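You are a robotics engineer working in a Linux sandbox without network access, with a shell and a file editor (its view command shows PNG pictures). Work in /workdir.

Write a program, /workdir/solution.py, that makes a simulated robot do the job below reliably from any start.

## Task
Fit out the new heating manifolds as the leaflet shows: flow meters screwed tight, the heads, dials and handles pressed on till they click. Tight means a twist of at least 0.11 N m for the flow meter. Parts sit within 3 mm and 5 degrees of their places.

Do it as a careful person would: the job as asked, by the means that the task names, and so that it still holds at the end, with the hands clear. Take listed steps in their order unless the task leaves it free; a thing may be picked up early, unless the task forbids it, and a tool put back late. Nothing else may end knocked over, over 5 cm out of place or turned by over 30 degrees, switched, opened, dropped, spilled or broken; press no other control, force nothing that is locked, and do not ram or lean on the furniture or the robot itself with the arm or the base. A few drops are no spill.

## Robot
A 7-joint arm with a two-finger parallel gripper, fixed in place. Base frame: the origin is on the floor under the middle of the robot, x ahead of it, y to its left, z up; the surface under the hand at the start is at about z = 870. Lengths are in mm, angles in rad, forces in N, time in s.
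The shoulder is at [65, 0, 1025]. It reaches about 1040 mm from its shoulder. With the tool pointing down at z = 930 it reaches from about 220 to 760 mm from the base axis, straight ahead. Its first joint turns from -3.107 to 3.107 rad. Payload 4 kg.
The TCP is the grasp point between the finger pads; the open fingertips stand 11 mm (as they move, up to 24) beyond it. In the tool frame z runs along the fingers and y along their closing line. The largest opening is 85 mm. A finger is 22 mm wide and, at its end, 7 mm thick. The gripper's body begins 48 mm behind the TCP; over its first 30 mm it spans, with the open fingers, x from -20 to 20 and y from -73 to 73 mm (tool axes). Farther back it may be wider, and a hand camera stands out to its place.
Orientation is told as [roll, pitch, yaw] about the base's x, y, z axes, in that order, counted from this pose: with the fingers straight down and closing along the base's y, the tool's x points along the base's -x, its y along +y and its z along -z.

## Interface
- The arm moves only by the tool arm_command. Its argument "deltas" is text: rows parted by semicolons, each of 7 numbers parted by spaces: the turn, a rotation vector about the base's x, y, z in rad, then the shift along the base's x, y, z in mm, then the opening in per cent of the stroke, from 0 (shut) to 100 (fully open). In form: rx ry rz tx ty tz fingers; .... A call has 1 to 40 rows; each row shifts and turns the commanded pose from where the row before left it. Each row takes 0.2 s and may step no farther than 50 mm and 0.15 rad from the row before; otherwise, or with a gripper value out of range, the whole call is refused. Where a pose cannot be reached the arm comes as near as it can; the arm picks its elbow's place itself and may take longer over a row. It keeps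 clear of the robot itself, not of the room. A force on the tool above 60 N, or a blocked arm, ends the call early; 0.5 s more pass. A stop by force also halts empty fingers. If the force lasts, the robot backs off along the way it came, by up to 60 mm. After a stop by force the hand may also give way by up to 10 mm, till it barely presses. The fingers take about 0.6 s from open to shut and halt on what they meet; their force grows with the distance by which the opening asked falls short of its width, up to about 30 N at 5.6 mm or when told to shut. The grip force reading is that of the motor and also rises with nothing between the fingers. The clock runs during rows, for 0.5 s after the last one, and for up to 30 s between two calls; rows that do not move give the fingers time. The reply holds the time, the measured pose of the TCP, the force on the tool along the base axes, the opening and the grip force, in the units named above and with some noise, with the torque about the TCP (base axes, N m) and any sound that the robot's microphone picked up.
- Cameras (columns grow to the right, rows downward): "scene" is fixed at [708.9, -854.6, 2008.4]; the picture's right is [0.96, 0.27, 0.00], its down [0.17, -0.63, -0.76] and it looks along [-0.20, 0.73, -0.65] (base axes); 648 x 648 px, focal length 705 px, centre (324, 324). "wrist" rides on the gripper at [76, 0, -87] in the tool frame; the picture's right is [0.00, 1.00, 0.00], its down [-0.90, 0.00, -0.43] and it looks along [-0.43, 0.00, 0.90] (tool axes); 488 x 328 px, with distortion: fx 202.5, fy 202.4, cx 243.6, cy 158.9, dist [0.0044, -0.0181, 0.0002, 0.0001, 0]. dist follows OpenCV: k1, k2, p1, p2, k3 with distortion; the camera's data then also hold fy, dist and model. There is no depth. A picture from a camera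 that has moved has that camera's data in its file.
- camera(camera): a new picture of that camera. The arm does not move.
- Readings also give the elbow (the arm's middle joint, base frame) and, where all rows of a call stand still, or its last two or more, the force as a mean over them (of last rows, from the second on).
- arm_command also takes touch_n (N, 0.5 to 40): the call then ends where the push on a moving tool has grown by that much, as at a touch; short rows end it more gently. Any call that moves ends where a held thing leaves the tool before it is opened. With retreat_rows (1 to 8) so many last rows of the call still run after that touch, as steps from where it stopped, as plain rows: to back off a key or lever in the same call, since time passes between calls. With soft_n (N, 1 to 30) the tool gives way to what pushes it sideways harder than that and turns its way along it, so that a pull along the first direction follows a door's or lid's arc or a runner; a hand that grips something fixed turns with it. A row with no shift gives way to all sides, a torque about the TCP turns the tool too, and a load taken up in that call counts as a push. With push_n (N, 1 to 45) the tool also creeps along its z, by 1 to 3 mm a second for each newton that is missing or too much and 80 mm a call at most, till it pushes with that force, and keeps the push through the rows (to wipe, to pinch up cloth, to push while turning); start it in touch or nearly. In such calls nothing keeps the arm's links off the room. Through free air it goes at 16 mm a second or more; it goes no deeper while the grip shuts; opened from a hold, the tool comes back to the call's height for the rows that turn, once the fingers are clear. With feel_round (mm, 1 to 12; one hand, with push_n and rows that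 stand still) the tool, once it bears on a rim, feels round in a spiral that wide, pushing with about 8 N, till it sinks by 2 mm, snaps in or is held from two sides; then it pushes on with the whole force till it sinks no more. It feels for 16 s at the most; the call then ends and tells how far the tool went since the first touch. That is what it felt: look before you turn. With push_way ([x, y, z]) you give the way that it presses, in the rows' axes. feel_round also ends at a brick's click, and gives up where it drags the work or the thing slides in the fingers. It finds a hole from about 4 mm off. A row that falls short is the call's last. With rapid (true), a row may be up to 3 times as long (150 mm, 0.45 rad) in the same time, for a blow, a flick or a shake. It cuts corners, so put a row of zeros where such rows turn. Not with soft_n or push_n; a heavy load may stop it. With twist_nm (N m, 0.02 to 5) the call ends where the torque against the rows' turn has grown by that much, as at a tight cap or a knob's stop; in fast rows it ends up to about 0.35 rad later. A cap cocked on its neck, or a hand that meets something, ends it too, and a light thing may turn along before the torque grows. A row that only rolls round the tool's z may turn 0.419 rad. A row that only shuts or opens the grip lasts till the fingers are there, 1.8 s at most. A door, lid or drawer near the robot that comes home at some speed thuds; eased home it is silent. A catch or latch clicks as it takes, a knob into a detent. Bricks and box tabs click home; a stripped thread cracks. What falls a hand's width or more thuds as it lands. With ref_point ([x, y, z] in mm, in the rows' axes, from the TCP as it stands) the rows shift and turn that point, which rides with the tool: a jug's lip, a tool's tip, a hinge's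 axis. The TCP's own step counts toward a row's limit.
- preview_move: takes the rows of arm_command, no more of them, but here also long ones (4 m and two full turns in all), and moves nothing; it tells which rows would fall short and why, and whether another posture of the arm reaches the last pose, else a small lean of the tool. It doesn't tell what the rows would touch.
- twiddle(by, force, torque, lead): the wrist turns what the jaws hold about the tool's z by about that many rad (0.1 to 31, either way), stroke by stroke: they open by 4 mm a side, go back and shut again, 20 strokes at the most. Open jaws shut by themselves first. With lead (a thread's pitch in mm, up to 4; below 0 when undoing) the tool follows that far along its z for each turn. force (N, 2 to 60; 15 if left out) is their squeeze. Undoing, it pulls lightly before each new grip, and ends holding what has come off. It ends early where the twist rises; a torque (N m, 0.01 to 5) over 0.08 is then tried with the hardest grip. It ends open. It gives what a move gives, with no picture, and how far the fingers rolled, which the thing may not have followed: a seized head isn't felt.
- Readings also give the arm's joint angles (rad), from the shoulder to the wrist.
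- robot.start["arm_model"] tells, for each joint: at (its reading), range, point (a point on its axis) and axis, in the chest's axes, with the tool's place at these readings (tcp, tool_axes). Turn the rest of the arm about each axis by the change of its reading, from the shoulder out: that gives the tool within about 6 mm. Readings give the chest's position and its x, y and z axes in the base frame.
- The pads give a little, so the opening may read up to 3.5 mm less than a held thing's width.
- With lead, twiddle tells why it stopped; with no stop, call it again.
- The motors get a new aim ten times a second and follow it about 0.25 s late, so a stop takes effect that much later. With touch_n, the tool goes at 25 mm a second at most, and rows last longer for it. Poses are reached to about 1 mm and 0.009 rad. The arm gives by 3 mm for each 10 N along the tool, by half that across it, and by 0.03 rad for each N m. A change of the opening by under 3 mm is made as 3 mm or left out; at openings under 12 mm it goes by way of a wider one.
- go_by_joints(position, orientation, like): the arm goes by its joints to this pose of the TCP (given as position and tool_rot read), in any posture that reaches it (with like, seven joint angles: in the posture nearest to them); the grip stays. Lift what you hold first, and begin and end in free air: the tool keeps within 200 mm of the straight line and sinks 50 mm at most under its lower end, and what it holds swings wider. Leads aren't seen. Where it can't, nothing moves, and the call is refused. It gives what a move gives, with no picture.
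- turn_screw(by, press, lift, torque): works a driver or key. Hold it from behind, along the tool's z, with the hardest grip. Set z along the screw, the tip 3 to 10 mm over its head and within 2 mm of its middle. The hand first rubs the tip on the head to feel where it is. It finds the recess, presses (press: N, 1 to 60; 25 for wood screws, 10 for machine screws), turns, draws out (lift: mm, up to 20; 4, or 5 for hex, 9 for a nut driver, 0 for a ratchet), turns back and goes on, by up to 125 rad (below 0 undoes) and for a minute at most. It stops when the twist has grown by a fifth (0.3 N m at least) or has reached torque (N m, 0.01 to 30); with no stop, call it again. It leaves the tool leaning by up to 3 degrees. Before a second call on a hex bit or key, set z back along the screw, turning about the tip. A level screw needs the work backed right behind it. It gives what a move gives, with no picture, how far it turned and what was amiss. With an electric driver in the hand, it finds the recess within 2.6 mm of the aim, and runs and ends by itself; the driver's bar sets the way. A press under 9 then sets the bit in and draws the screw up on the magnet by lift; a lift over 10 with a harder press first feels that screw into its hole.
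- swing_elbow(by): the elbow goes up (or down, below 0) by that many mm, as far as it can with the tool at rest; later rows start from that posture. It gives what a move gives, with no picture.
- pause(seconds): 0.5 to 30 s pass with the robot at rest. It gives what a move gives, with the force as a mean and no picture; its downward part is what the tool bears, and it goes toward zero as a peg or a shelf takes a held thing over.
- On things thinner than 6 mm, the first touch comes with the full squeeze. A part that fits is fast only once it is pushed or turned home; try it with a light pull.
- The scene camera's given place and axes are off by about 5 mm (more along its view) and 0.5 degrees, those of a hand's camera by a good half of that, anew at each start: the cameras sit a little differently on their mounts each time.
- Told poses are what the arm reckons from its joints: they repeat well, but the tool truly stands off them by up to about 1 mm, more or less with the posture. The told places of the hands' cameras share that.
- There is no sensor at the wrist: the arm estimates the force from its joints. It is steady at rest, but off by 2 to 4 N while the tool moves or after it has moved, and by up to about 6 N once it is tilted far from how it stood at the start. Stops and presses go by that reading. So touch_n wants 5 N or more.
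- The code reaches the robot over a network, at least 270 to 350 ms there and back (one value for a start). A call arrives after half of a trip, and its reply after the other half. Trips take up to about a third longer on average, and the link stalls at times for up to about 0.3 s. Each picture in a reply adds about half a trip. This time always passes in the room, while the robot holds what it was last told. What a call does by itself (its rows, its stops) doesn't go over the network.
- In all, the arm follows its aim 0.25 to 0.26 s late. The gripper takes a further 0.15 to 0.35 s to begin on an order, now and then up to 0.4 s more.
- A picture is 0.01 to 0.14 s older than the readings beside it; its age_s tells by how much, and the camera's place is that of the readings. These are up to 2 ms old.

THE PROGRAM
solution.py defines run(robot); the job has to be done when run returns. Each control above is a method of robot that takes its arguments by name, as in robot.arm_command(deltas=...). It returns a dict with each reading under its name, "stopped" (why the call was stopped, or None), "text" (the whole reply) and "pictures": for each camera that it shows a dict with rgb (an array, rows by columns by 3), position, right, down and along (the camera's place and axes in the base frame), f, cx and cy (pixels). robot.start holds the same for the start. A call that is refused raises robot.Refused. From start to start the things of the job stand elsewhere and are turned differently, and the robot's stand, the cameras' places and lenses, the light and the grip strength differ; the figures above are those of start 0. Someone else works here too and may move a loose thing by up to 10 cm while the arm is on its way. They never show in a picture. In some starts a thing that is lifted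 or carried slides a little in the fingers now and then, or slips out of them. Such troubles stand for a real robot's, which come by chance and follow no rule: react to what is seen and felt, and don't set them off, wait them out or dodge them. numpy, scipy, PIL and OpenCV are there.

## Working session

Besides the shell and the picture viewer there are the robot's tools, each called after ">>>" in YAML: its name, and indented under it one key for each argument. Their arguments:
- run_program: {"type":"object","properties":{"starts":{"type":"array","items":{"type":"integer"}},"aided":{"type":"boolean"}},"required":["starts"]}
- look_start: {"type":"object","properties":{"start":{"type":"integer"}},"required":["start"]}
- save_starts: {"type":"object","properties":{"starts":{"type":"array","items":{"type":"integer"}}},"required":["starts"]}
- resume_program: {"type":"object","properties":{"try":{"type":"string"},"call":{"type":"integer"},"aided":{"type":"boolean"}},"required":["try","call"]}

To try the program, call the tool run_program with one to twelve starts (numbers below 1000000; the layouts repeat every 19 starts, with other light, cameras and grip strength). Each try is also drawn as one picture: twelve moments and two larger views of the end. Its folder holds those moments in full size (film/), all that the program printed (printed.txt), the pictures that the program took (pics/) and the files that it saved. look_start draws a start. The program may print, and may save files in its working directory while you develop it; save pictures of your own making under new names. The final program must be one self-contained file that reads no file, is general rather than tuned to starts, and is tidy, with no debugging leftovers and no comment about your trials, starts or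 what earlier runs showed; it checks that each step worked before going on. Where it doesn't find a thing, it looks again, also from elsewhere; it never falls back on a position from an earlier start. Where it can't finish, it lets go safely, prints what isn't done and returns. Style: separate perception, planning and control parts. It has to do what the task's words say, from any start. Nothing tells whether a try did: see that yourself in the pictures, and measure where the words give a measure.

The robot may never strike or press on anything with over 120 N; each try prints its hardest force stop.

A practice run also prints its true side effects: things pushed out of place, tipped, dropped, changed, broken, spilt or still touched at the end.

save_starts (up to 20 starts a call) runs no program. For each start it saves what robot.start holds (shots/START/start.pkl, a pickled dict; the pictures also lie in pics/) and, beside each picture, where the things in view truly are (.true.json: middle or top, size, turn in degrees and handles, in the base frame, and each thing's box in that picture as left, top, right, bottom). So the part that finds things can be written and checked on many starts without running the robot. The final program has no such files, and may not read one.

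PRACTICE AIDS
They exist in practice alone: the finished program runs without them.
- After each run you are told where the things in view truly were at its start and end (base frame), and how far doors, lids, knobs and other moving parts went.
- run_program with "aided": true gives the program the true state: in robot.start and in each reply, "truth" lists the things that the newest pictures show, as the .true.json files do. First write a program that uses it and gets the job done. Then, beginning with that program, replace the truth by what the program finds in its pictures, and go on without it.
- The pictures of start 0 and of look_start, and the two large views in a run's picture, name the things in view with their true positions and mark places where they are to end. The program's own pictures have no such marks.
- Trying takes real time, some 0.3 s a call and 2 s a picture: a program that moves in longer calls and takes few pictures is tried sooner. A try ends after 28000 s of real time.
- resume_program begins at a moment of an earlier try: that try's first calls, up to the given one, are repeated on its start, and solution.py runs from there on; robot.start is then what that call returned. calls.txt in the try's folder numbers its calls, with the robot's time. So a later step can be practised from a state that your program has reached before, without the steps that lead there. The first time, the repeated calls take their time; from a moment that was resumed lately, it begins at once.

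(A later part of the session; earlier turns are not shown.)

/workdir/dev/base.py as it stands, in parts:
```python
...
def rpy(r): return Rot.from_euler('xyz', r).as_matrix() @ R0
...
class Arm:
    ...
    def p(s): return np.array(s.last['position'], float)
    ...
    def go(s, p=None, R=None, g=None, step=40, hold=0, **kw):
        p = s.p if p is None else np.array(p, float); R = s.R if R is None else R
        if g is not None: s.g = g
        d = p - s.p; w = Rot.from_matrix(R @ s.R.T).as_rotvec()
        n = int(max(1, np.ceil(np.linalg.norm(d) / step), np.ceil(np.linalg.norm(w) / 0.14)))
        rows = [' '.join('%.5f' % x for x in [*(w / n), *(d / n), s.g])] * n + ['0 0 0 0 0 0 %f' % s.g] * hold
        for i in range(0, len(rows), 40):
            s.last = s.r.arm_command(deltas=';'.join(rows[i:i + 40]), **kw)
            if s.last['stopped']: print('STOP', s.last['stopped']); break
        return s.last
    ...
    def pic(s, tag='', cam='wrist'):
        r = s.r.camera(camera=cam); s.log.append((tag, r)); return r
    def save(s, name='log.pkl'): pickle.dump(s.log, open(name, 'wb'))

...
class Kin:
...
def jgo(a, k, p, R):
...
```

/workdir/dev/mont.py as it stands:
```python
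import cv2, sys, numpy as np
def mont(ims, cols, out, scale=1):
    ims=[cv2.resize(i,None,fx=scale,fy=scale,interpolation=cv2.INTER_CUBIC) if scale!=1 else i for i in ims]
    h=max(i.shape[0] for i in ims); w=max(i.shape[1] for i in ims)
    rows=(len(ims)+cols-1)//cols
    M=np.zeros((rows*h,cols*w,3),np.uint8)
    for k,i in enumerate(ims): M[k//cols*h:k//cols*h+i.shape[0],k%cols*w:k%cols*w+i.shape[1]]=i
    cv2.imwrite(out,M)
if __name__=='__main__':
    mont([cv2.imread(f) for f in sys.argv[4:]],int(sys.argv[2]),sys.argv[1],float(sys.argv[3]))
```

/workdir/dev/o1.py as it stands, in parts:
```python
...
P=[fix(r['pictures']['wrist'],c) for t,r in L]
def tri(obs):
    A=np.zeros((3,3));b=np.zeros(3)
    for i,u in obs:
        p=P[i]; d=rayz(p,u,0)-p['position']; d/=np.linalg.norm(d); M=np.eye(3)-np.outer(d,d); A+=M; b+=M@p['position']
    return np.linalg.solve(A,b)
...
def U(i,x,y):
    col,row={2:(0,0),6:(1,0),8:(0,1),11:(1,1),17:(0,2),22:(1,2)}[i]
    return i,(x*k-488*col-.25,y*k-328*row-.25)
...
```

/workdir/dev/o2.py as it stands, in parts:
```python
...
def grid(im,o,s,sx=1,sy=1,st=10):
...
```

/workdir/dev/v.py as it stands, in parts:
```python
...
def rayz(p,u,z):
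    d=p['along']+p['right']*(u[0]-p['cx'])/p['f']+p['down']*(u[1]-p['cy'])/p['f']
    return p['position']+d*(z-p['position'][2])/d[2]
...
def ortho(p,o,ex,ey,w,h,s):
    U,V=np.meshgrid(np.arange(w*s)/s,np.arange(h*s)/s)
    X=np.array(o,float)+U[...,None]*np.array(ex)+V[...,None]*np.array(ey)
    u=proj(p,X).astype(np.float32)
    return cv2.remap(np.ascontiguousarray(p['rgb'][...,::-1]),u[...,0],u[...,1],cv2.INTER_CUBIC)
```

View /workdir/dev/a.png

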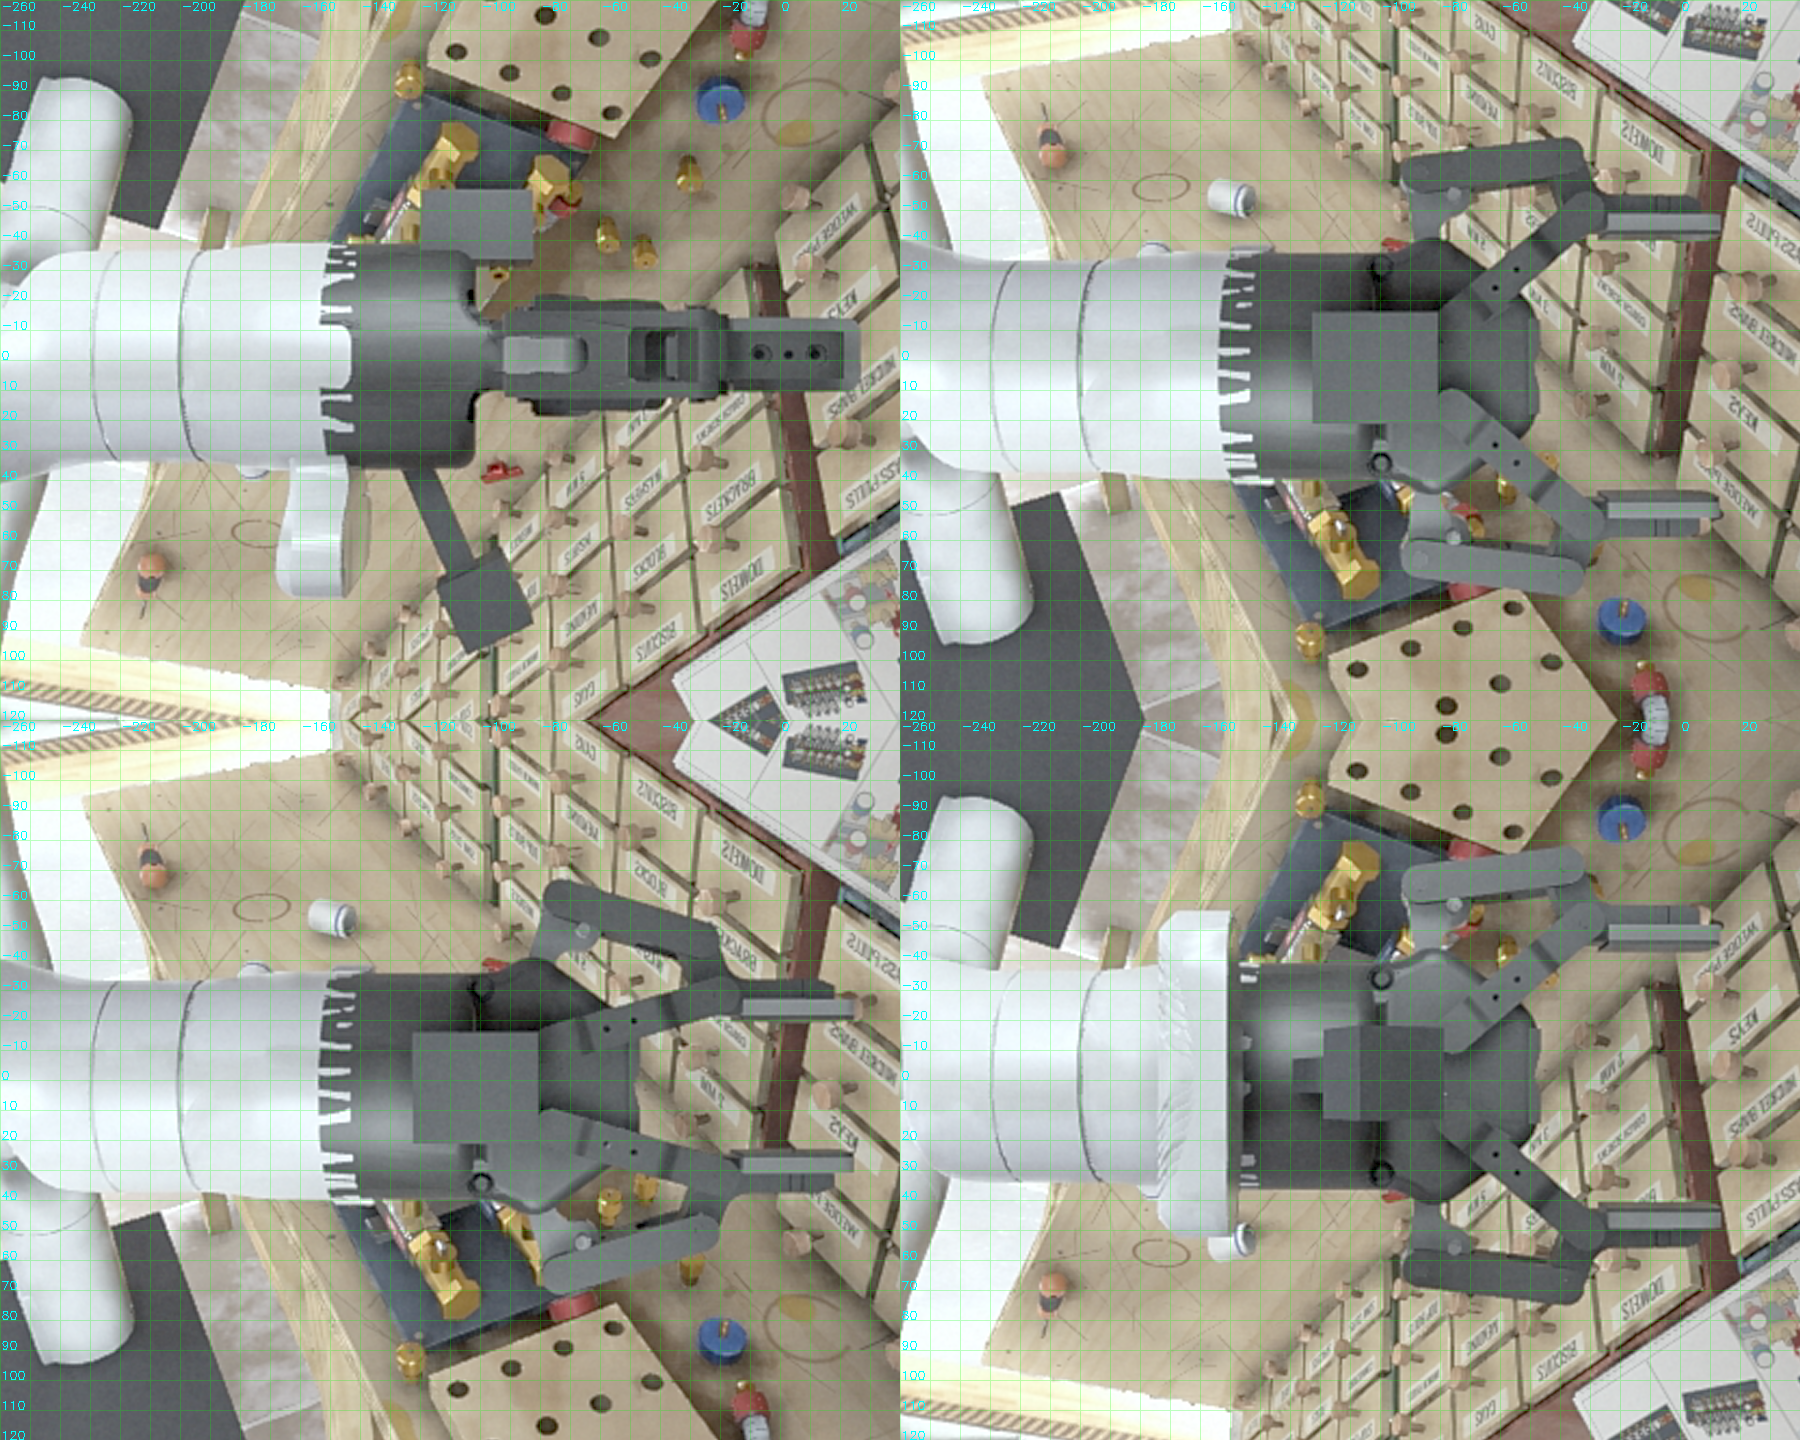

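```bash
cd /workdir
cat > dev/o4.py <<'EOF'
from o2 import *
Q=P[25:]
out=[]
def view(p,c,ang,h=40,s=5):
    e=np.array([np.cos(ang),np.sin(ang),0]); f=np.array([e[1],-e[0],0])
    return grid(ortho(p,np.array(c)-h*e-h*f,e,f,2*h,2*h,s),(-h,-h),s)
def side(p,c,h=40,s=5):
    d=np.array(c)-p['position']; f=np.cross(d,[0,0,1]); f/=np.linalg.norm(f); e=np.array([0,0,1.])
    return grid(ortho(p,np.array(c)-h*e-h*f,e,f,2*h,2*h,s),(-h,-h),s)
out=[view(Q[6],[689,103,883],np.radians(162)),view(Q[9],[643,231,883],np.radians(-140)),view(P[11],[620,95,883],0),view(Q[15],[598,-433,890],0),
view(Q[12],[525,-442,890],0),view(Q[14],[525,-442,890],0),view(Q[21],[709,-486,878],np.radians(141)),view(Q[18],[602,-673,878],np.radians(124)),
side(Q[1],[508,364,888]),side(P[18],[430,189,888]),side(Q[4],[574,306,894]),side(P[7],[653,-65,888])]
mont(out,4,'dev/a.png')
print([ (i,Q[i]['position'].round()) for i in (6,9,15,12,14,21,18)])
# knobs
print(tri([U(2,70,95),U(6,1073,354)]),tri([U(2,60,312),U(22,1858,1565)]))
print([rayz(P[i],U(i,*u)[1],870).round() for i,u in ((2,(664,200)),(2,(658,500)),(11,(1100,1143)),(11,(1850,1147)),(2,(66,200)),(2,(66,450)))])
EOF
python3 dev/o4.py
```

```text
[(6, array([ 699.,   86., 1051.])), (9, array([ 662.,  228., 1051.])), (15, array([ 617., -436., 1058.])), (12, array([ 530., -509., 1059.])), (14, array([ 566., -411., 1019.])), (21, array([ 719., -503., 1047.])), (18, array([ 644., -490., 1112.]))]
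[ 785.49587374 -180.94721051  897.5773597 ] [785.32282698 -46.15004227 900.29189636]
[array([ 403., -133.,  870.]), array([401.,  74., 870.]), array([406., 283., 870.]), array([ 399., -236.,  870.]), array([ 815., -123.,  870.]), array([810.,  50., 870.])]
```

View /workdir/dev/a.png

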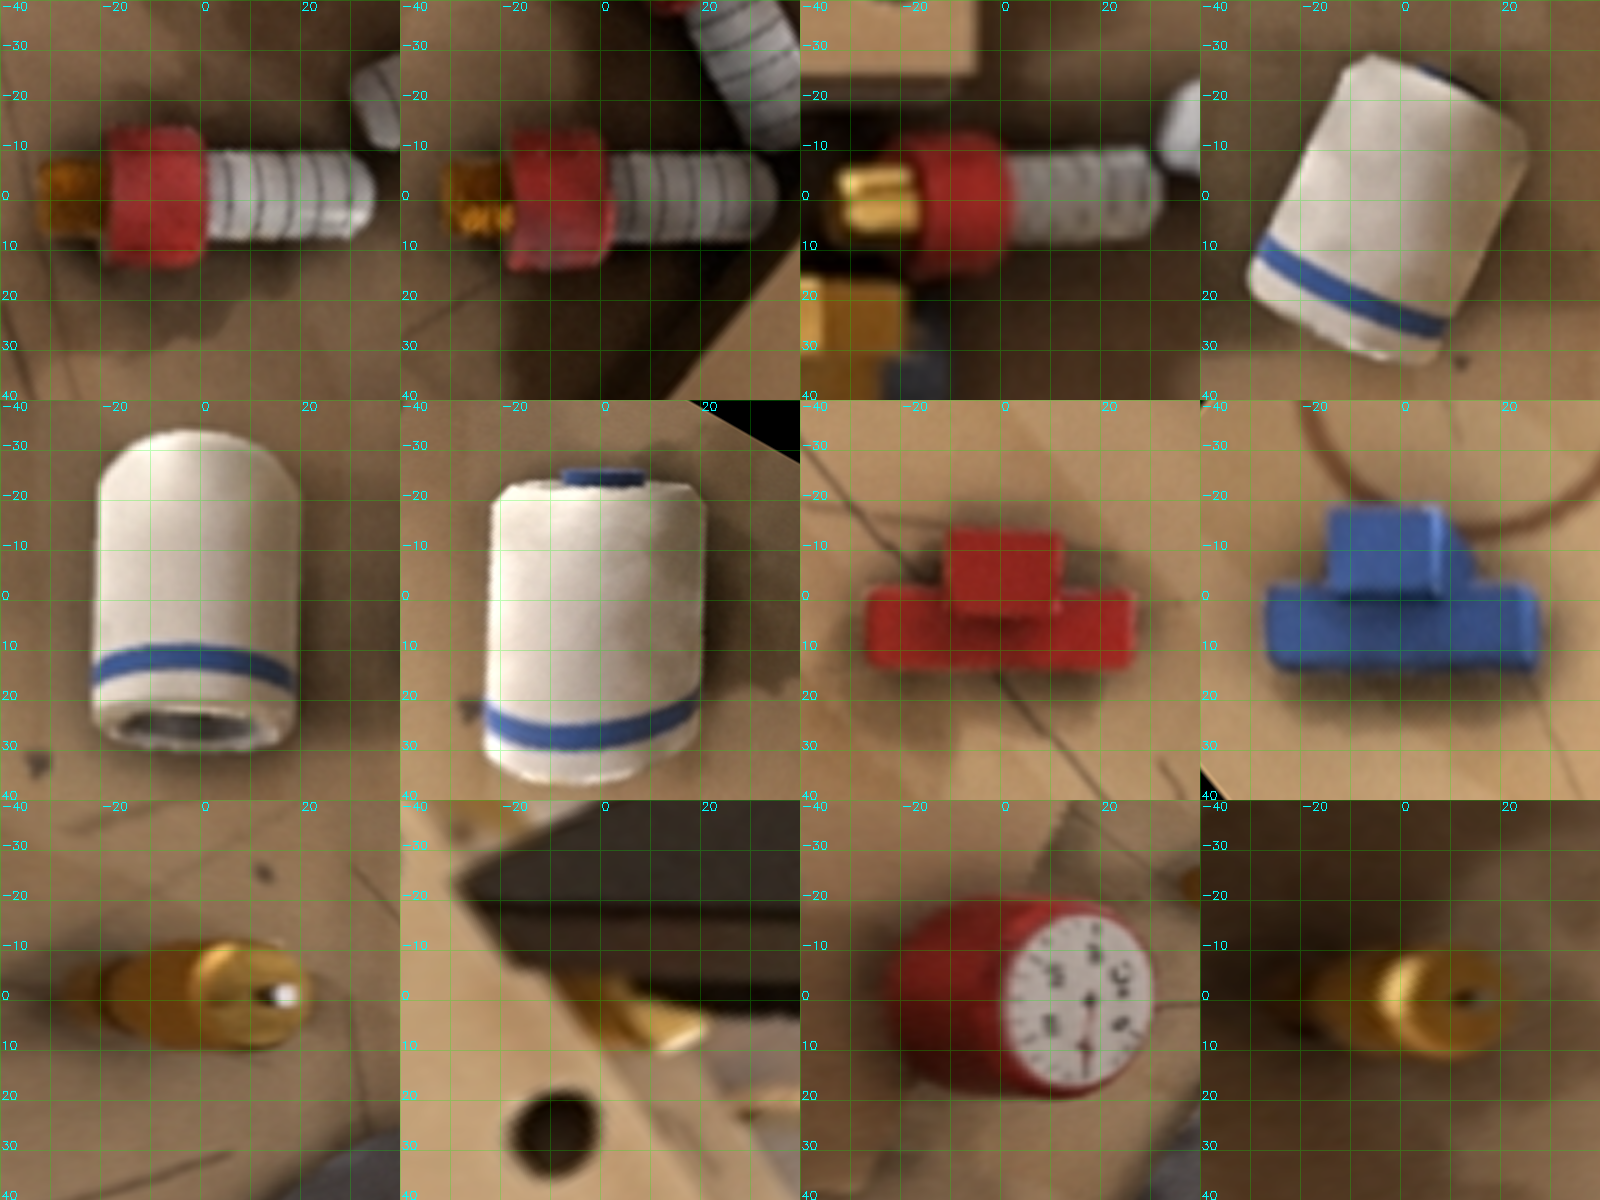

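```bash
cd /workdir
cat >> dev/base.py <<'EOF'
Z = np.array([0, 0, 1.])
def brief(tag, r):
    t = r['text'].split('\n')
    t = [l for l in t if not l.startswith(('chest', 'elbow', 'joint', 'time', 'tool_rot'))]
    print('#', tag, r['time'], ' | '.join(t))
def frame(z, x):
    z = z / np.linalg.norm(z); x = x - z * (x @ z); x /= np.linalg.norm(x)
    return np.array([x, np.cross(z, x), z]).T
def az(d): return np.array([np.cos(np.radians(d)), np.sin(np.radians(d)), 0])
def snap(a, tag):
    a.pic(tag); a.log[-1][1]['arm'] = a.last
def pick(a, k, p, R, w, tag):
    p = np.array(p, float)
    jgo(a, k, np.r_[p[:2], 1060], R)
    a.go(g=w / .85, hold=4)
    a.go(p + [0, 0, 25], R); a.go(p, R, step=5, touch_n=10)
    brief(tag + ' grip', a.go(g=0)); a.go(hold=2)
    snap(a, tag + 'grip')
    a.go(np.r_[p[:2], 1060], R); snap(a, tag + 'up')
def down(a, k, p, R, tag, w):
    p = np.array(p, float)
    jgo(a, k, np.r_[p[:2], 1060], R); snap(a, tag + 'over')
    a.go(p + [0, 0, 20], R); a.go(p + [0, 0, 18], R)
    brief(tag + ' down %s' % p.round(1), a.go(p - [0, 0, 3], R, step=2, touch_n=6))
    a.go(g=w / .85, hold=3); snap(a, tag + 'down')
    a.go(np.r_[p[:2], 1060], R)
def press(a, k, p, R, tag, f=20):
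    p = np.array(p, float)
    jgo(a, k, np.r_[p[:2], 1060], R)
    a.go(p + [0, 0, 25], R); a.go(p + [0, 0, 23], R); snap(a, tag + 'over')
    brief(tag + ' touch %s' % p.round(1), a.go(p - [0, 0, 5], R, step=2, touch_n=6))
    brief(tag + ' press', a.go(hold=10, push_n=f, feel_round=4)); snap(a, tag + 'pressed')
EOF
cat dev/base.py > solution.py; cat >> solution.py <<'EOF'
def run(robot):
    a = Arm(robot); k = Kin(robot.start)
    O = np.array([533.1, -27.65, 870]); OUT = frame(-Z, az(0))
    jgo(a, k, [450, 100, 1150], rpy([0,0,1.6]))
    pick(a, k, [508, 364, 870 + 16 + 24], OUT, 45, 'insert')
    port = O + [42, -83, 74]
    press(a, k, port + [0, 0, 40 - 14], OUT, 'insert', 15)
    a.go(g=50, hold=3); a.go(a.p + [0, 0, 60]); snap(a, 'insert done')
    print([t for t in a.log[-1][1]['truth'] if t['name'] == 'valve insert'])
    u = az(64); c = np.array([598, -433, 890.])
    R = frame(-Z - u, u); p = c + u * 8 + Z * 8
    pick(a, k, p, R, 60, 'head')
    v = az(-60); R = frame(-Z + v, Z); s = np.array([640, -330, 870.])
    down(a, k, s + Z * 34.5 - v * 8, R, 'head', 60)
    snap(a, 'head stands'); print([t for t in a.log[-1][1]['truth'] if t['name'] == 'valve head'])
    R = frame(-Z, az(-90))
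    pick(a, k, s + Z * 45, R, 60, 'head2')
    press(a, k, port + [0, 0, 45 - 8], R, 'head', 30)
    a.go(g=70, hold=3); a.go(a.p + [0, 0, 60]); snap(a, 'head done')
    print([t for t in a.log[-1][1]['truth'] if t['name'] == 'valve head'])
    R = frame(-Z, az(0))
    pick(a, k, [533, 60, 914 - 14 + 22.7], R, 52, 'dial')
    press(a, k, O + [42, 0, 76 + 2 + 22.7], R, 'dial', 30)
    a.go(g=70, hold=3); a.go(a.p + [0, 0, 60]); snap(a, 'dial done')
    print([t for t in a.log[-1][1]['truth'] if t['name'][0] == 'd'])
    a.save()
EOF
```

```text
(no output)
```

>>> run_program:
  starts: [1]
  aided: true

```text
start 1: the program ran to its end; ended at 179 s after 75 calls; force stops 0; side effects: none; picture: runs/007_start1/film.png
truly, at the start (base frame, mm): valve insert middle [430.0, 189.0, 888.0], turned 83.0 degrees; valve insert middle [653.0, -65.0, 888.0], turned -166.0 degrees; valve insert middle [425.0, -41.0, 888.0], turned 156.0 degrees; valve insert middle [508.0, 364.0, 888.0], turned -81.0 degrees; flow meter middle [689.0, 103.0, 883.0], turned 162.0 degrees; valve head middle [598.0, -433.0, 890.0], turned -116.0 degrees; flow meter middle [643.0, 231.0, 883.0], turned -140.0 degrees; valve head middle [474.0, -605.0, 890.0], turned -48.0 degrees; flow meter middle [620.0, 95.0, 883.0], turned 82.0 degrees; valve head middle [464.0, -364.0, 890.0], turned 149.0 degrees; flow meter middle [652.0, 185.0, 883.0], turned 159.0 degrees; valve head middle [510.0, -506.0, 890.0], turned -88.0 degrees; dial thermometer middle [574.0, 306.0, 894.0], turned -128.0 degrees; wing handle middle [709.0, -486.0, 878.0], turned 141.0 degrees; dial thermometer middle [533.0, 60.0, 898.0], turned 160.0 degrees; wing handle middle [602.0, -673.0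, 878.0], turned 124.0 degrees
truly, at the end (base frame, mm): valve insert middle [430.0, 189.0, 888.0], turned 83.0 degrees; valve insert middle [653.0, -65.0, 888.0], turned -166.0 degrees; valve insert middle [425.0, -41.0, 888.0], turned 156.0 degrees; flow meter middle [689.0, 103.0, 883.0], turned 162.0 degrees; valve head middle [575.0, -111.0, 964.0], turned 119.0 degrees; flow meter middle [643.0, 231.0, 883.0], turned -140.0 degrees; valve head middle [474.0, -605.0, 890.0], turned -48.0 degrees; flow meter middle [620.0, 95.0, 883.0], turned 82.0 degrees; valve head middle [464.0, -364.0, 890.0], turned 149.0 degrees; flow meter middle [652.0, 185.0, 883.0], turned 159.0 degrees; valve head middle [510.0, -506.0, 890.0], turned -88.0 degrees; dial thermometer middle [574.0, 306.0, 894.0], turned -128.0 degrees; wing handle middle [709.0, -486.0, 878.0], turned 141.0 degrees; dial thermometer middle [576.0, -27.0, 951.0], turned 161.0 degrees; wing handle middle [602.0, -673.0, 878.0], turned 124.0 degrees; brackets drawer middle [896.0, -46.0, 1063.0], slid to 0.0 (shut 0.0, open 160.0)
truly, parts that move: brackets drawer slides from 0 (shut) to 160 (open) mm: 0 at the start, 0 to 0 on the way, 0 at the end
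ears again, or is held from two sides; the commanded pose is now the measured one
# head press 126.9 position: [573.4, -111.6, 981.7] | ft_force: [-0.6, 2.1, 1.1] | mean force: [-0.54, 1.32, 8.38] | torque: [-0.17, 0.39, 0.03] | grip_width: 39.5 | finger_force: 43.9 | the tool went since the first touch: [-1.6, -0.9, -5.9] | heard: snap | stopped in row 11: it sank and bears again, or is held from two sides; the commanded pose is now the measured one
[{'name': 'valve head', 'centre': [575.0, -111.0, 964.0], 'size': [40.0, 40.0, 53.0], 'yaw': 119.0, 'tilt': 2, 'foot_top_z': [937.0, 992.0]}, {'name': 'valve head', 'centre': [474.0, -605.0, 890.0], 'size': [40.0, 40.0, 53.0], 'yaw': -48.0, 'tilt': 90, 'foot_top_z': [870.0, 910.0]}, {'name': 'valve head', 'centre': [464.0, -364.0, 890.0], 'size': [40.0, 40.0, 53.0], 'yaw': 149.0, 'tilt': 90, 'foot_top_z': [870.0, 910.0]}, {'name': 'valve head', 'centre': [510.0, -506.0, 890.0], 'size': [40.0, 40.0, 53.0], 'yaw': -88.0, 'tilt': 90, 'foot_top_z': [870.0, 910.0]}]
[ 0.12  0.4   0.    1.3  -0.    1.44 -0.12] [0.112, 0.403, -0.017, 1.304, 0.007, 1.433, -0.127] 136.1 [-0.1  0.2  0. ] [ 0.2 -0.7 -0.4] None
# dial grip 144.1 position: [533.4, 59.8, 922.3] | ft_force: [1.0, 1.4, 0.4] | mean force: [1.02, 1.43, 0.43] | torque: [-0.35, 0.23, 0.05] | grip_width: 40.0 | finger_force: 43.4
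[-0.06  0.5  -0.    1.15 -0.    1.49  0.06] [-0.049, 0.504, 0.014, 1.141, -0.007, 1.499, 0.063] 150.0 [ 0.1 -0.2  0.1] [ 0.1 -0.2  0.1] None
STOP stopped in row 13: the force on the tool changed by as much as was asked; the commanded pose now lies on the row's line, as far along as the tool got
# dial touch [575.1 -27.6 970.7] 156.3 position: [576.2, -28.2, 976.1] | ft_force: [1.2, -0.2, -0.6] | torque: [-0.03, -0.02, -0.15] | grip_width: 40.0 | finger_force: 43.7 | stopped in row 13: the force on the tool changed by as much as was asked; the commanded pose now lies on the row's line, as far along as the tool got
# dial press 173.8 position: [576.4, -27.5, 974.4] | ft_force: [-2.7, -6.7, 6.8] | mean force: [0.26, -0.4, 7.41] | torque: [-0.32, 0.21, -0.07] | grip_width: 40.0 | finger_force: 44.1 | the tool went since the first touch: [0.5, 0.5, -1.2]
[{'name': 'dial thermometer', 'centre': [574.0, 306.0, 894.0], 'size': [40.0, 40.0, 32.0], 'yaw': -128.0, 'tilt': 8, 'foot_top_z': [874.0, 914.0]}, {'name': 'dial thermometer', 'centre': [576.0, -27.0, 951.0], 'size': [40.0, 40.0, 32.0], 'yaw': 161.0, 'tilt': 1, 'foot_top_z': [934.0, 967.0]}]
```

```bash
cd /workdir && cut -c1-420 runs/007_start1/printed.txt | sed 's/the commanded pose.*//' | head -24; python3 -c "
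import sys; sys.path.insert(0,'dev')
from v import *
L=pickle.load(open('runs/007_start1/log.pkl','rb'))
ims=[]
for t,r in L:
    im=np.ascontiguousarray(r['pictures']['wrist']['rgb'][100:320,130:360,::-1]); cv2.putText(im,t,(2,12),0,.5,(0,255,255)); ims.append(im)
mont(ims,6,'dev/a.png',1.3)
"
```

```text
[ 0.25  0.21 -0.    1.28  0.    1.65 -1.79] [0.274, 0.215, 0.038, 1.281, -0.01, 1.648, -1.777] 13.6 [ 0.3 -0.3 -0.4] [0.2 0.1 0.1] None
[ 0.68  0.68  0.    0.84 -0.    1.62 -0.68] [0.674, 0.677, -0.016, 0.838, 0.01, 1.627, -0.684] 17.9 [ 0.1 -0.2  0.3] [-0.1  0.2  0.5] None
# insert grip 26.1 position: [507.5, 363.9, 910.3] | ft_force: [0.7, 0.5, 0.9] | mean force: [0.6, 0.52, 0.75] | torque: [-0.15, -0.01, 0.02] | grip_width: 22.1 | finger_force: 43.9
[-0.21  0.53  0.    1.1  -0.    1.51  0.21] [-0.215, 0.531, 0.0, 1.098, -0.002, 1.515, 0.215] 34.2 [-0.5 -0.  -0.2] [-0.2  0.2 -0.1] None
STOP stopped in row 14: the force on the tool changed by as much as was asked; 
# insert touch [ 575.1 -110.6  970. ] 40.8 position: [574.8, -110.5, 970.8] | ft_force: [0.3, 1.4, -0.2] | torque: [-0.32, 0.14, 0.06] | grip_width: 22.1 | finger_force: 44.2 | stopped in row 14: the force on the tool changed by as much as was asked; 
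# insert press 58.3 position: [573.9, -111.0, 970.5] | ft_force: [-1.3, 1.4, 7.0] | mean force: [-0.17, 1.53, 7.3] | torque: [0.05, 0.15, 0.03] | grip_width: 22.1 | finger_force: 43.8 | the tool went since the first touch: [-1.2, -0.1, -0.1]
[{'name': 'valve insert', 'centre': [430.0, 189.0, 888.0], 'size': [22.0, 22.0, 36.0], 'yaw': 83.0, 'tilt': 0, 'foot_top_z': [870.0, 906.0]}, {'name': 'valve insert', 'centre': [653.0, -65.0, 888.0], 'size': [22.0, 22.0, 36.0], 'yaw': -166.0, 'tilt': 0, 'foot_top_z': [870.0, 906.0]}, {'name': 'valve insert', 'centre': [425.0, -41.0, 888.0], 'size': [22.0, 22.0, 36.0], 'yaw': 156.0, 'tilt': 0, 'foot_top_z': [870.0, 90
[-0.35  1.06 -0.    0.36  0.8   1.75  1.6 ] [-0.34, 1.051, 0.045, 0.37, 0.756, 1.744, 1.606] 68.4 [-0.4 -0.2  0.5] [-0.4 -0.1  0.5] None
# head grip 76.4 position: [601.6, -426.1, 899.0] | ft_force: [1.6, -0.2, 1.6] | mean force: [1.21, -0.11, 0.47] | torque: [-0.51, -0.05, 0.11] | grip_width: 39.5 | finger_force: 43.3
refused it found no way there; nothing moved
STOP stopped in row 3: the force on the tool changed by as much as was asked; 
# head down [ 636.  -323.1  904.5] 88.8 position: [636.2, -322.3, 923.0] | ft_force: [0.3, 1.9, 1.1] | torque: [-0.04, 0.09, 0.01] | grip_width: 39.5 | finger_force: 44.0 | stopped in row 3: the force on the tool changed by as much as was asked; 
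[{'name': 'valve head', 'centre': [641.0, -329.0, 896.0], 'size': [40.0, 40.0, 53.0], 'yaw': 119.0, 'tilt': 0, 'foot_top_z': [870.0, 923.0]}, {'name': 'valve head', 'centre': [474.0, -605.0, 890.0], 'size': [40.0, 40.0, 53.0], 'yaw': -48.0, 'tilt': 90, 'foot_top_z': [870.0, 910.0]}, {'name': 'valve head', 'centre': [464.0, -364.0, 890.0], 'size': [40.0, 40.0, 53.0], 'yaw': 149.0, 'tilt': 90, 'foot_top_z': [870.0, 910
no ik [ 640. -330. 1060.]
# head2 grip 102.5 position: [639.5, -329.8, 914.5] | ft_force: [0.0, 0.6, 0.5] | mean force: [0.04, 0.48, 0.62] | torque: [-0.2, 0.02, 0.1] | grip_width: 39.5 | finger_force: 43.2
[-0.22  0.53 -0.    1.1   0.    1.51 -1.36] [-0.197, 0.531, 0.031, 1.096, -0.016, 1.517, -1.344] 110.9 [ 0.  -0.   0.7] [-0.2  0.5 -0.5] None
STOP stopped in row 11: the force on the tool changed by as much as was asked; 
# head touch [ 575.1 -110.6  981. ] 117.1 position: [575.4, -110.9, 988.3] | ft_force: [0.5, 0.7, 0.2] | torque: [-0.25, 0.01, -0.08] | grip_width: 39.5 | finger_force: 43.7 | stopped in row 11: the force on the tool changed by as much as was asked; 
STOP stopped in row 11: it sank and bears again, or is held from two sides; 
# head press 126.9 position: [573.4, -111.6, 981.7] | ft_force: [-0.6, 2.1, 1.1] | mean force: [-0.54, 1.32, 8.38] | torque: [-0.17, 0.39, 0.03] | grip_width: 39.5 | finger_force: 43.9 | the tool went since the first touch: [-1.6, -0.9, -5.9] | heard: snap | stopped in row 11: it sank and bears again, or is held from two sides; 
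[{'name': 'valve head', 'centre': [575.0, -111.0, 964.0], 'size': [40.0, 40.0, 53.0], 'yaw': 119.0, 'tilt': 2, 'foot_top_z': [937.0, 992.0]}, {'name': 'valve head', 'centre': [474.0, -605.0, 890.0], 'size': [40.0, 40.0, 53.0], 'yaw': -48.0, 'tilt': 90, 'foot_top_z': [870.0, 910.0]}, {'name': 'valve head', 'centre': [464.0, -364.0, 890.0], 'size': [40.0, 40.0, 53.0], 'yaw': 149.0, 'tilt': 90, 'foot_top_z': [870.0, 910
[ 0.12  0.4   0.    1.3  -0.    1.44 -0.12] [0.112, 0.403, -0.017, 1.304, 0.007, 1.433, -0.127] 136.1 [-0.1  0.2  0. ] [ 0.2 -0.7 -0.4] None
# dial grip 144.1 position: [533.4, 59.8, 922.3] | ft_force: [1.0, 1.4, 0.4] | mean force: [1.02, 1.43, 0.43] | torque: [-0.35, 0.23, 0.05] | grip_width: 40.0 | finger_force: 43.4
```

View /workdir/dev/a.png

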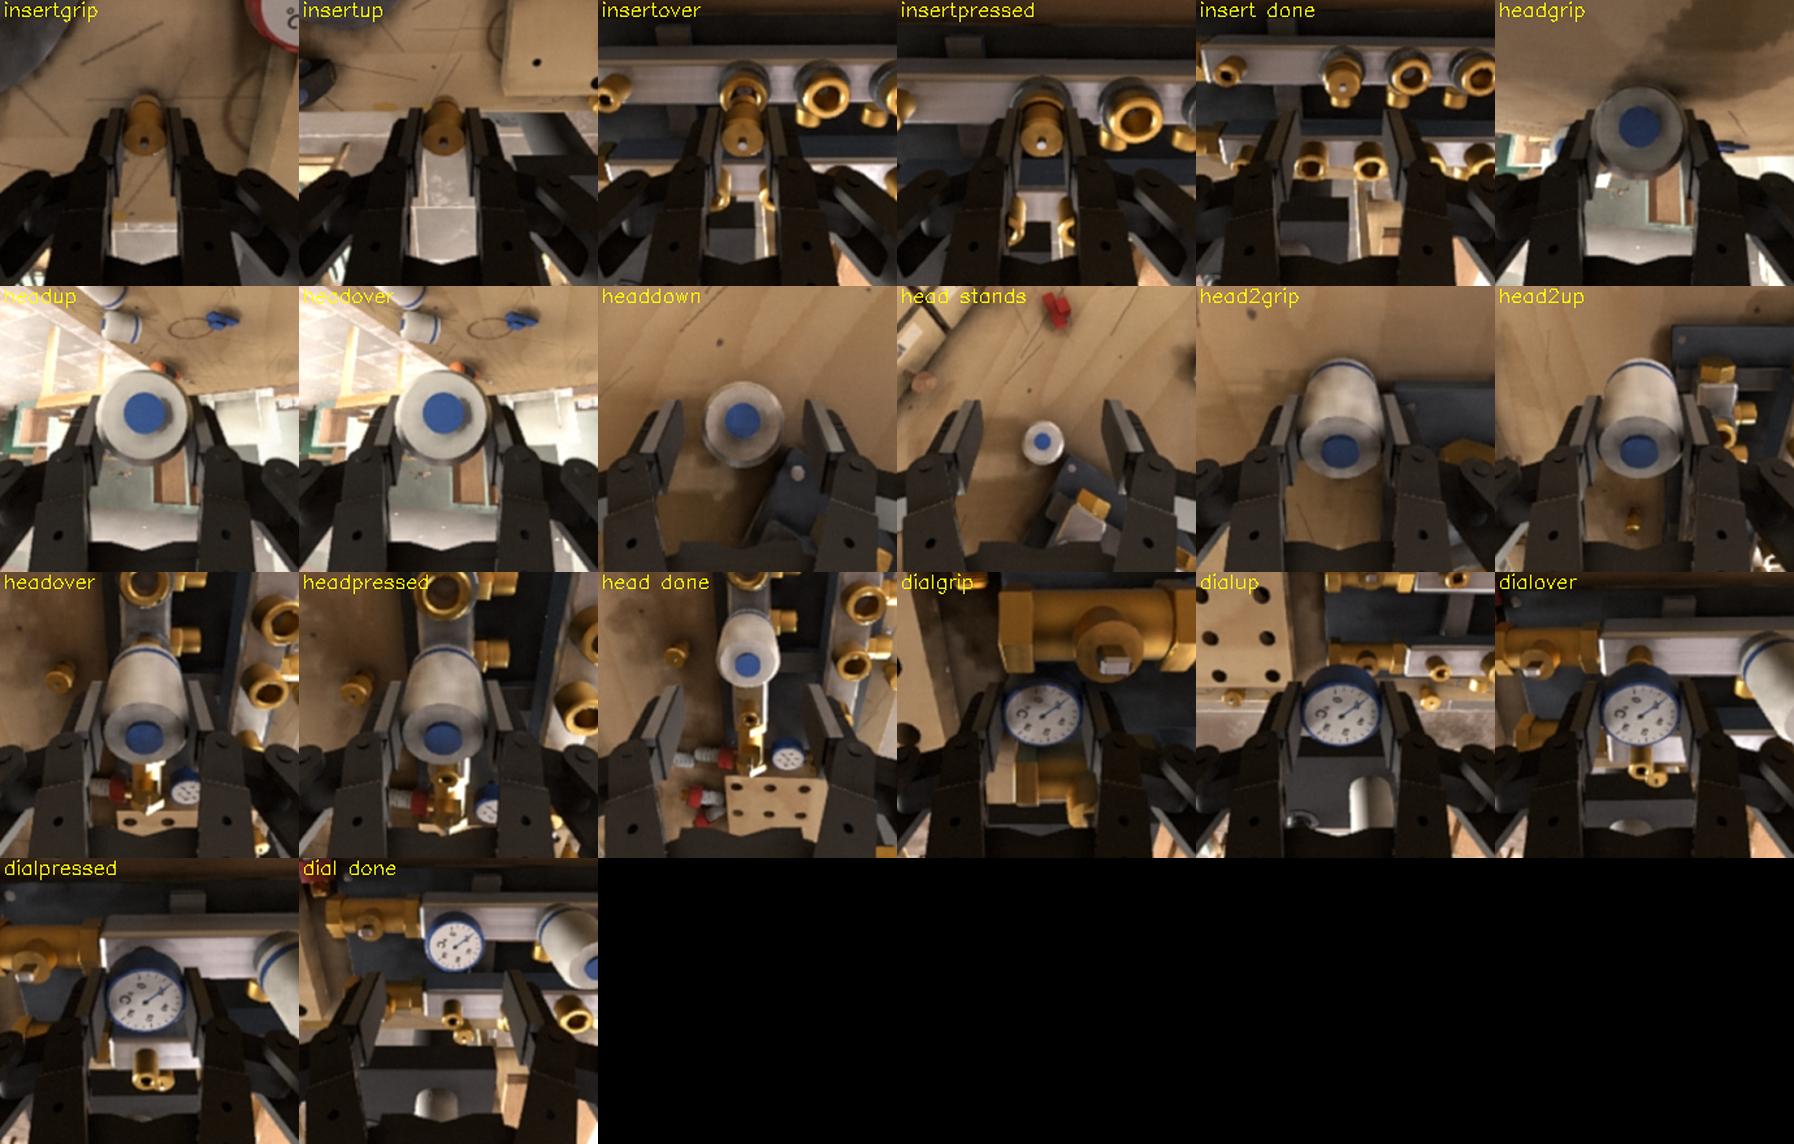

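```bash
cd /workdir && sed -i "s/    print('#', tag, r\['time'\], ' | '.join(t))/    print('#', tag, r['time'], ' | '.join(t).split('; the commanded')[0].replace('position','p').replace('finger_force','ff').replace('grip_width','w'))/; s/if s.last\['stopped'\]: print('STOP', s.last\['stopped'\]); break/if s.last['stopped']: break/; s/^    print(np.round(q, 2).*$//" dev/base.py && cat >> dev/base.py <<'EOF'
def tr(a, name, near):
    snap(a, name)
    print([(t['centre'], t['yaw'], t['tilt']) for t in a.log[-1][1]['truth'] if name in t['name'] and np.linalg.norm(np.array(t['centre'][:2]) - near[:2]) < 60])
EOF
cat dev/base.py > solution.py; cat >> solution.py <<'EOF'
def run(robot):
    st = pickle.load(open('/workdir/shots/1/start.pkl', 'rb'))
    a = Arm(robot); k = Kin(st); a.last = robot.pause(seconds=0.5)
    O = np.array([533.1, -27.65, 870]); OUT = frame(-Z, az(0))
    a.go([575.6, -27.5, 975], OUT, g=70); a.go(g=0)
    for f in (12, 18, 25):
        brief('dial %d' % f, a.go(hold=10, push_n=f))
    brief('pull', a.go(a.p + [0, 0, 2], step=.5, hold=3))
    a.go(g=70, hold=3); a.go(a.p + [0, 0, 80]); tr(a, 'dial', a.p)
    u = az(162) * np.cos(.157) - Z * np.sin(.157); c = np.array([689, 103, 883.])
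    R = frame(-Z - az(162) * 0.5, u); p = c + az(162) * 2 + Z * 15
    pick(a, k, p, R, 45, 'meter')
    Rp = frame(u, Z); rel = Rp.T @ R; relp = Rp.T @ (p - (c - 33 * u))
    Rn = frame(Z, az(-40)); 
    hole = np.array([550.3, 198.8, 896])
    R2 = Rn @ rel; p2 = hole - Z * 14 + Rn @ relp
    print(R2.round(2), relp)
    a.go([560, 150, 1060], frame(-Z, az(140)))
    a.go([560, 200, 1060], R2)
    down(a, k, p2, R2, 'meter', 45); tr(a, 'meter', hole)
    a.go(R=OUT)
    pick(a, k, hole + Z * (24 + 3), OUT, 45, 'meter2')
    port = O + [-42, -58, 76]
    jgo(a, k, port + Z * 110, OUT); a.go(port + Z * 50, OUT); a.go(port + Z * 48, OUT); snap(a, 'over')
    brief('meter touch', a.go(port + Z * 22, OUT, step=2, touch_n=6)); tr(a, 'meter', port)
    for i in range(3):
        a.last = robot.twiddle(by=12, force=20, torque=0.15, lead=1.5); brief('tw', a.last); tr(a, 'meter', port)
    a.save()
EOF
```

```text
(no output)
```

>>> resume_program:
  try: "007_start1"
  call: 75
  aided: true

```text
refused: call: 1 to 74 in that try
```

>>> resume_program:
  try: "007_start1"
  call: 74
  aided: true

```text
start 1: the program ran to its end; ended at 262 s after 52 calls; force stops 0; side effects: none; picture: runs/008_start1/film.png
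truly, at the start (base frame, mm): valve insert middle [430.0, 189.0, 888.0], turned 83.0 degrees; valve insert middle [653.0, -65.0, 888.0], turned -166.0 degrees; valve insert middle [425.0, -41.0, 888.0], turned 156.0 degrees; valve insert middle [508.0, 364.0, 888.0], turned -81.0 degrees; flow meter middle [689.0, 103.0, 883.0], turned 162.0 degrees; valve head middle [598.0, -433.0, 890.0], turned -116.0 degrees; flow meter middle [643.0, 231.0, 883.0], turned -140.0 degrees; valve head middle [474.0, -605.0, 890.0], turned -48.0 degrees; flow meter middle [620.0, 95.0, 883.0], turned 82.0 degrees; valve head middle [464.0, -364.0, 890.0], turned 149.0 degrees; flow meter middle [652.0, 185.0, 883.0], turned 159.0 degrees; valve head middle [510.0, -506.0, 890.0], turned -88.0 degrees; dial thermometer middle [574.0, 306.0, 894.0], turned -128.0 degrees; wing handle middle [709.0, -486.0, 878.0], turned 141.0 degrees; dial thermometer middle [533.0, 60.0, 898.0], turned 160.0 degrees; wing handle middle [602.0, -673.0, 878.0], turned 124.0 degrees
truly, at the end (base frame, mm): valve insert middle [430.0, 189.0, 888.0], turned 83.0 degrees; valve insert middle [653.0, -65.0, 888.0], turned -166.0 degrees; valve insert middle [425.0, -41.0, 888.0], turned 156.0 degrees; flow meter middle [458.0, 273.0, 909.0], turned -14.0 degrees; valve head middle [574.0, -111.0, 965.0], turned 120.0 degrees; valve head middle [474.0, -605.0, 890.0], turned -48.0 degrees; flow meter middle [620.0, 95.0, 883.0], turned 82.0 degrees; valve head middle [464.0, -364.0, 890.0], turned 149.0 degrees; valve head middle [510.0, -506.0, 890.0], turned -88.0 degrees; dial thermometer middle [574.0, 306.0, 894.0], turned -128.0 degrees; wing handle middle [709.0, -486.0, 878.0], turned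 141.0 degrees; dial thermometer middle [576.0, -27.0, 946.0], turned 161.0 degrees; wing handle middle [602.0, -673.0, 878.0], turned 124.0 degrees; coach screws drawer middle [896.0, -46.0, 981.0], slid to 0.0 (shut 0.0, open 160.0); blue packer drawer middle [896.0, -46.0, 899.0], slid to 0.0 (shut 0.0, open 160.0); washers drawer middle [896.0, -182.0, 981.0], slid to 0.0 (shut 0.0, open 160.0)
truly, parts that move: coach screws drawer slides from 0 (shut) to 160 (open) mm: 0 at the start, 0 to 0 on the way, 0 at the end; blue packer drawer slides from 0 (shut) to 160 (open) mm: 0 at the start, 0 to 0 on the way, 0 at the end; washers drawer slides from 0 (shut) to 160 (open) mm: 0 at the start, 0 to 0 on the way, 0 at the end
# dial 12 171.6 p: [575.2, -27.7, 975.1] | ft_force: [-1.8, 0.7, 13.0] | mean force: [-1.45, 0.63, 11.28] | torque: [-0.09, 0.38, -0.11] | w: 40.0 | ff: 44.1
# dial 18 174.6 p: [575.2, -27.7, 975.1] | ft_force: [-3.0, 0.7, 17.6] | mean force: [-2.98, 0.73, 17.36] | torque: [-0.11, 0.41, -0.13] | w: 40.0 | ff: 44.8
# dial 25 177.7 p: [575.1, -27.7, 975.0] | ft_force: [-5.3, 0.7, 25.5] | mean force: [-4.93, 0.82, 24.52] | torque: [-0.1, 0.43, -0.13] | w: 40.0 | ff: 44.0
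# pull 180.0 p: [575.1, -27.7, 975.0] | ft_force: [-4.6, 1.4, 23.4] | mean force: [-4.67, 1.41, 23.35] | torque: [-0.26, 0.36, 0.02] | w: 40.0 | ff: 43.9
[([576.0, -27.0, 946.0], 161.0, 0)]
# meter grip 200.4 p: [687.6, 103.4, 897.8] | ft_force: [-0.3, 0.6, 0.7] | mean force: [-0.26, 0.45, 0.7] | torque: [-0.09, -0.04, 0.02] | w: 26.9 | ff: 43.9
[[-0.23  0.64 -0.73]
 [ 0.19  0.77  0.61]
 [ 0.95  0.   -0.3 ]] [1.51282235e+01 1.13330631e-14 3.26300644e+01]
no ik [ 561.88889158  189.07576535 1060.        ]
# meter down [561.9 189.1 914.6] 219.4 p: [563.2, 184.0, 967.1] | ft_force: [1.0, 1.6, -0.2] | torque: [-0.21, 0.25, -0.09] | w: 26.9 | ff: 43.9
[]
# meter2 grip 238.9 p: [550.2, 198.4, 923.1] | ft_force: [0.6, 0.7, 0.6] | mean force: [0.57, 0.74, 0.62] | torque: [-0.21, 0.19, -0.03] | w: 0.0 | ff: 35.2
# meter touch 252.9 p: [491.4, -85.2, 970.4] | ft_force: [-0.1, 1.5, 1.5] | torque: [-0.25, 0.14, 0.03] | w: 0.0 | ff: 35.1 | stopped in row 14: the force on the tool changed by as much as was asked
[]
# tw 255.8 p: [491.6, -85.3, 970.4] | ft_force: [0.3, 1.3, 0.9] | mean force: [0.3, 1.36, 0.83] | torque: [-0.25, 0.13, 0.03] | w: 0.0 | ff: 35.6 | fingers rolled: 0.0 | strokes: 0 | stopped: the jaws are shut, and hold nothing
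[]
# tw 258.7 p: [491.6, -85.3, 970.4] | ft_force: [0.3, 1.3, 0.8] | mean force: [0.33, 1.35, 0.84] | torque: [-0.26, 0.14, 0.03] | w: 0.0 | ff: 35.5 | fingers rolled: 0.0 | strokes: 0 | stopped: the jaws are shut, and hold nothing
[]
# tw 261.6 p: [491.6, -85.3, 970.4] | ft_force: [0.3, 1.3, 0.7] | mean force: [0.32, 1.35, 0.83] | torque: [-0.24, 0.13, 0.03] | w: 0.0 | ff: 34.9 | fingers rolled: 0.0 | strokes: 0 | stopped: the jaws are shut, and hold nothing
[]
```

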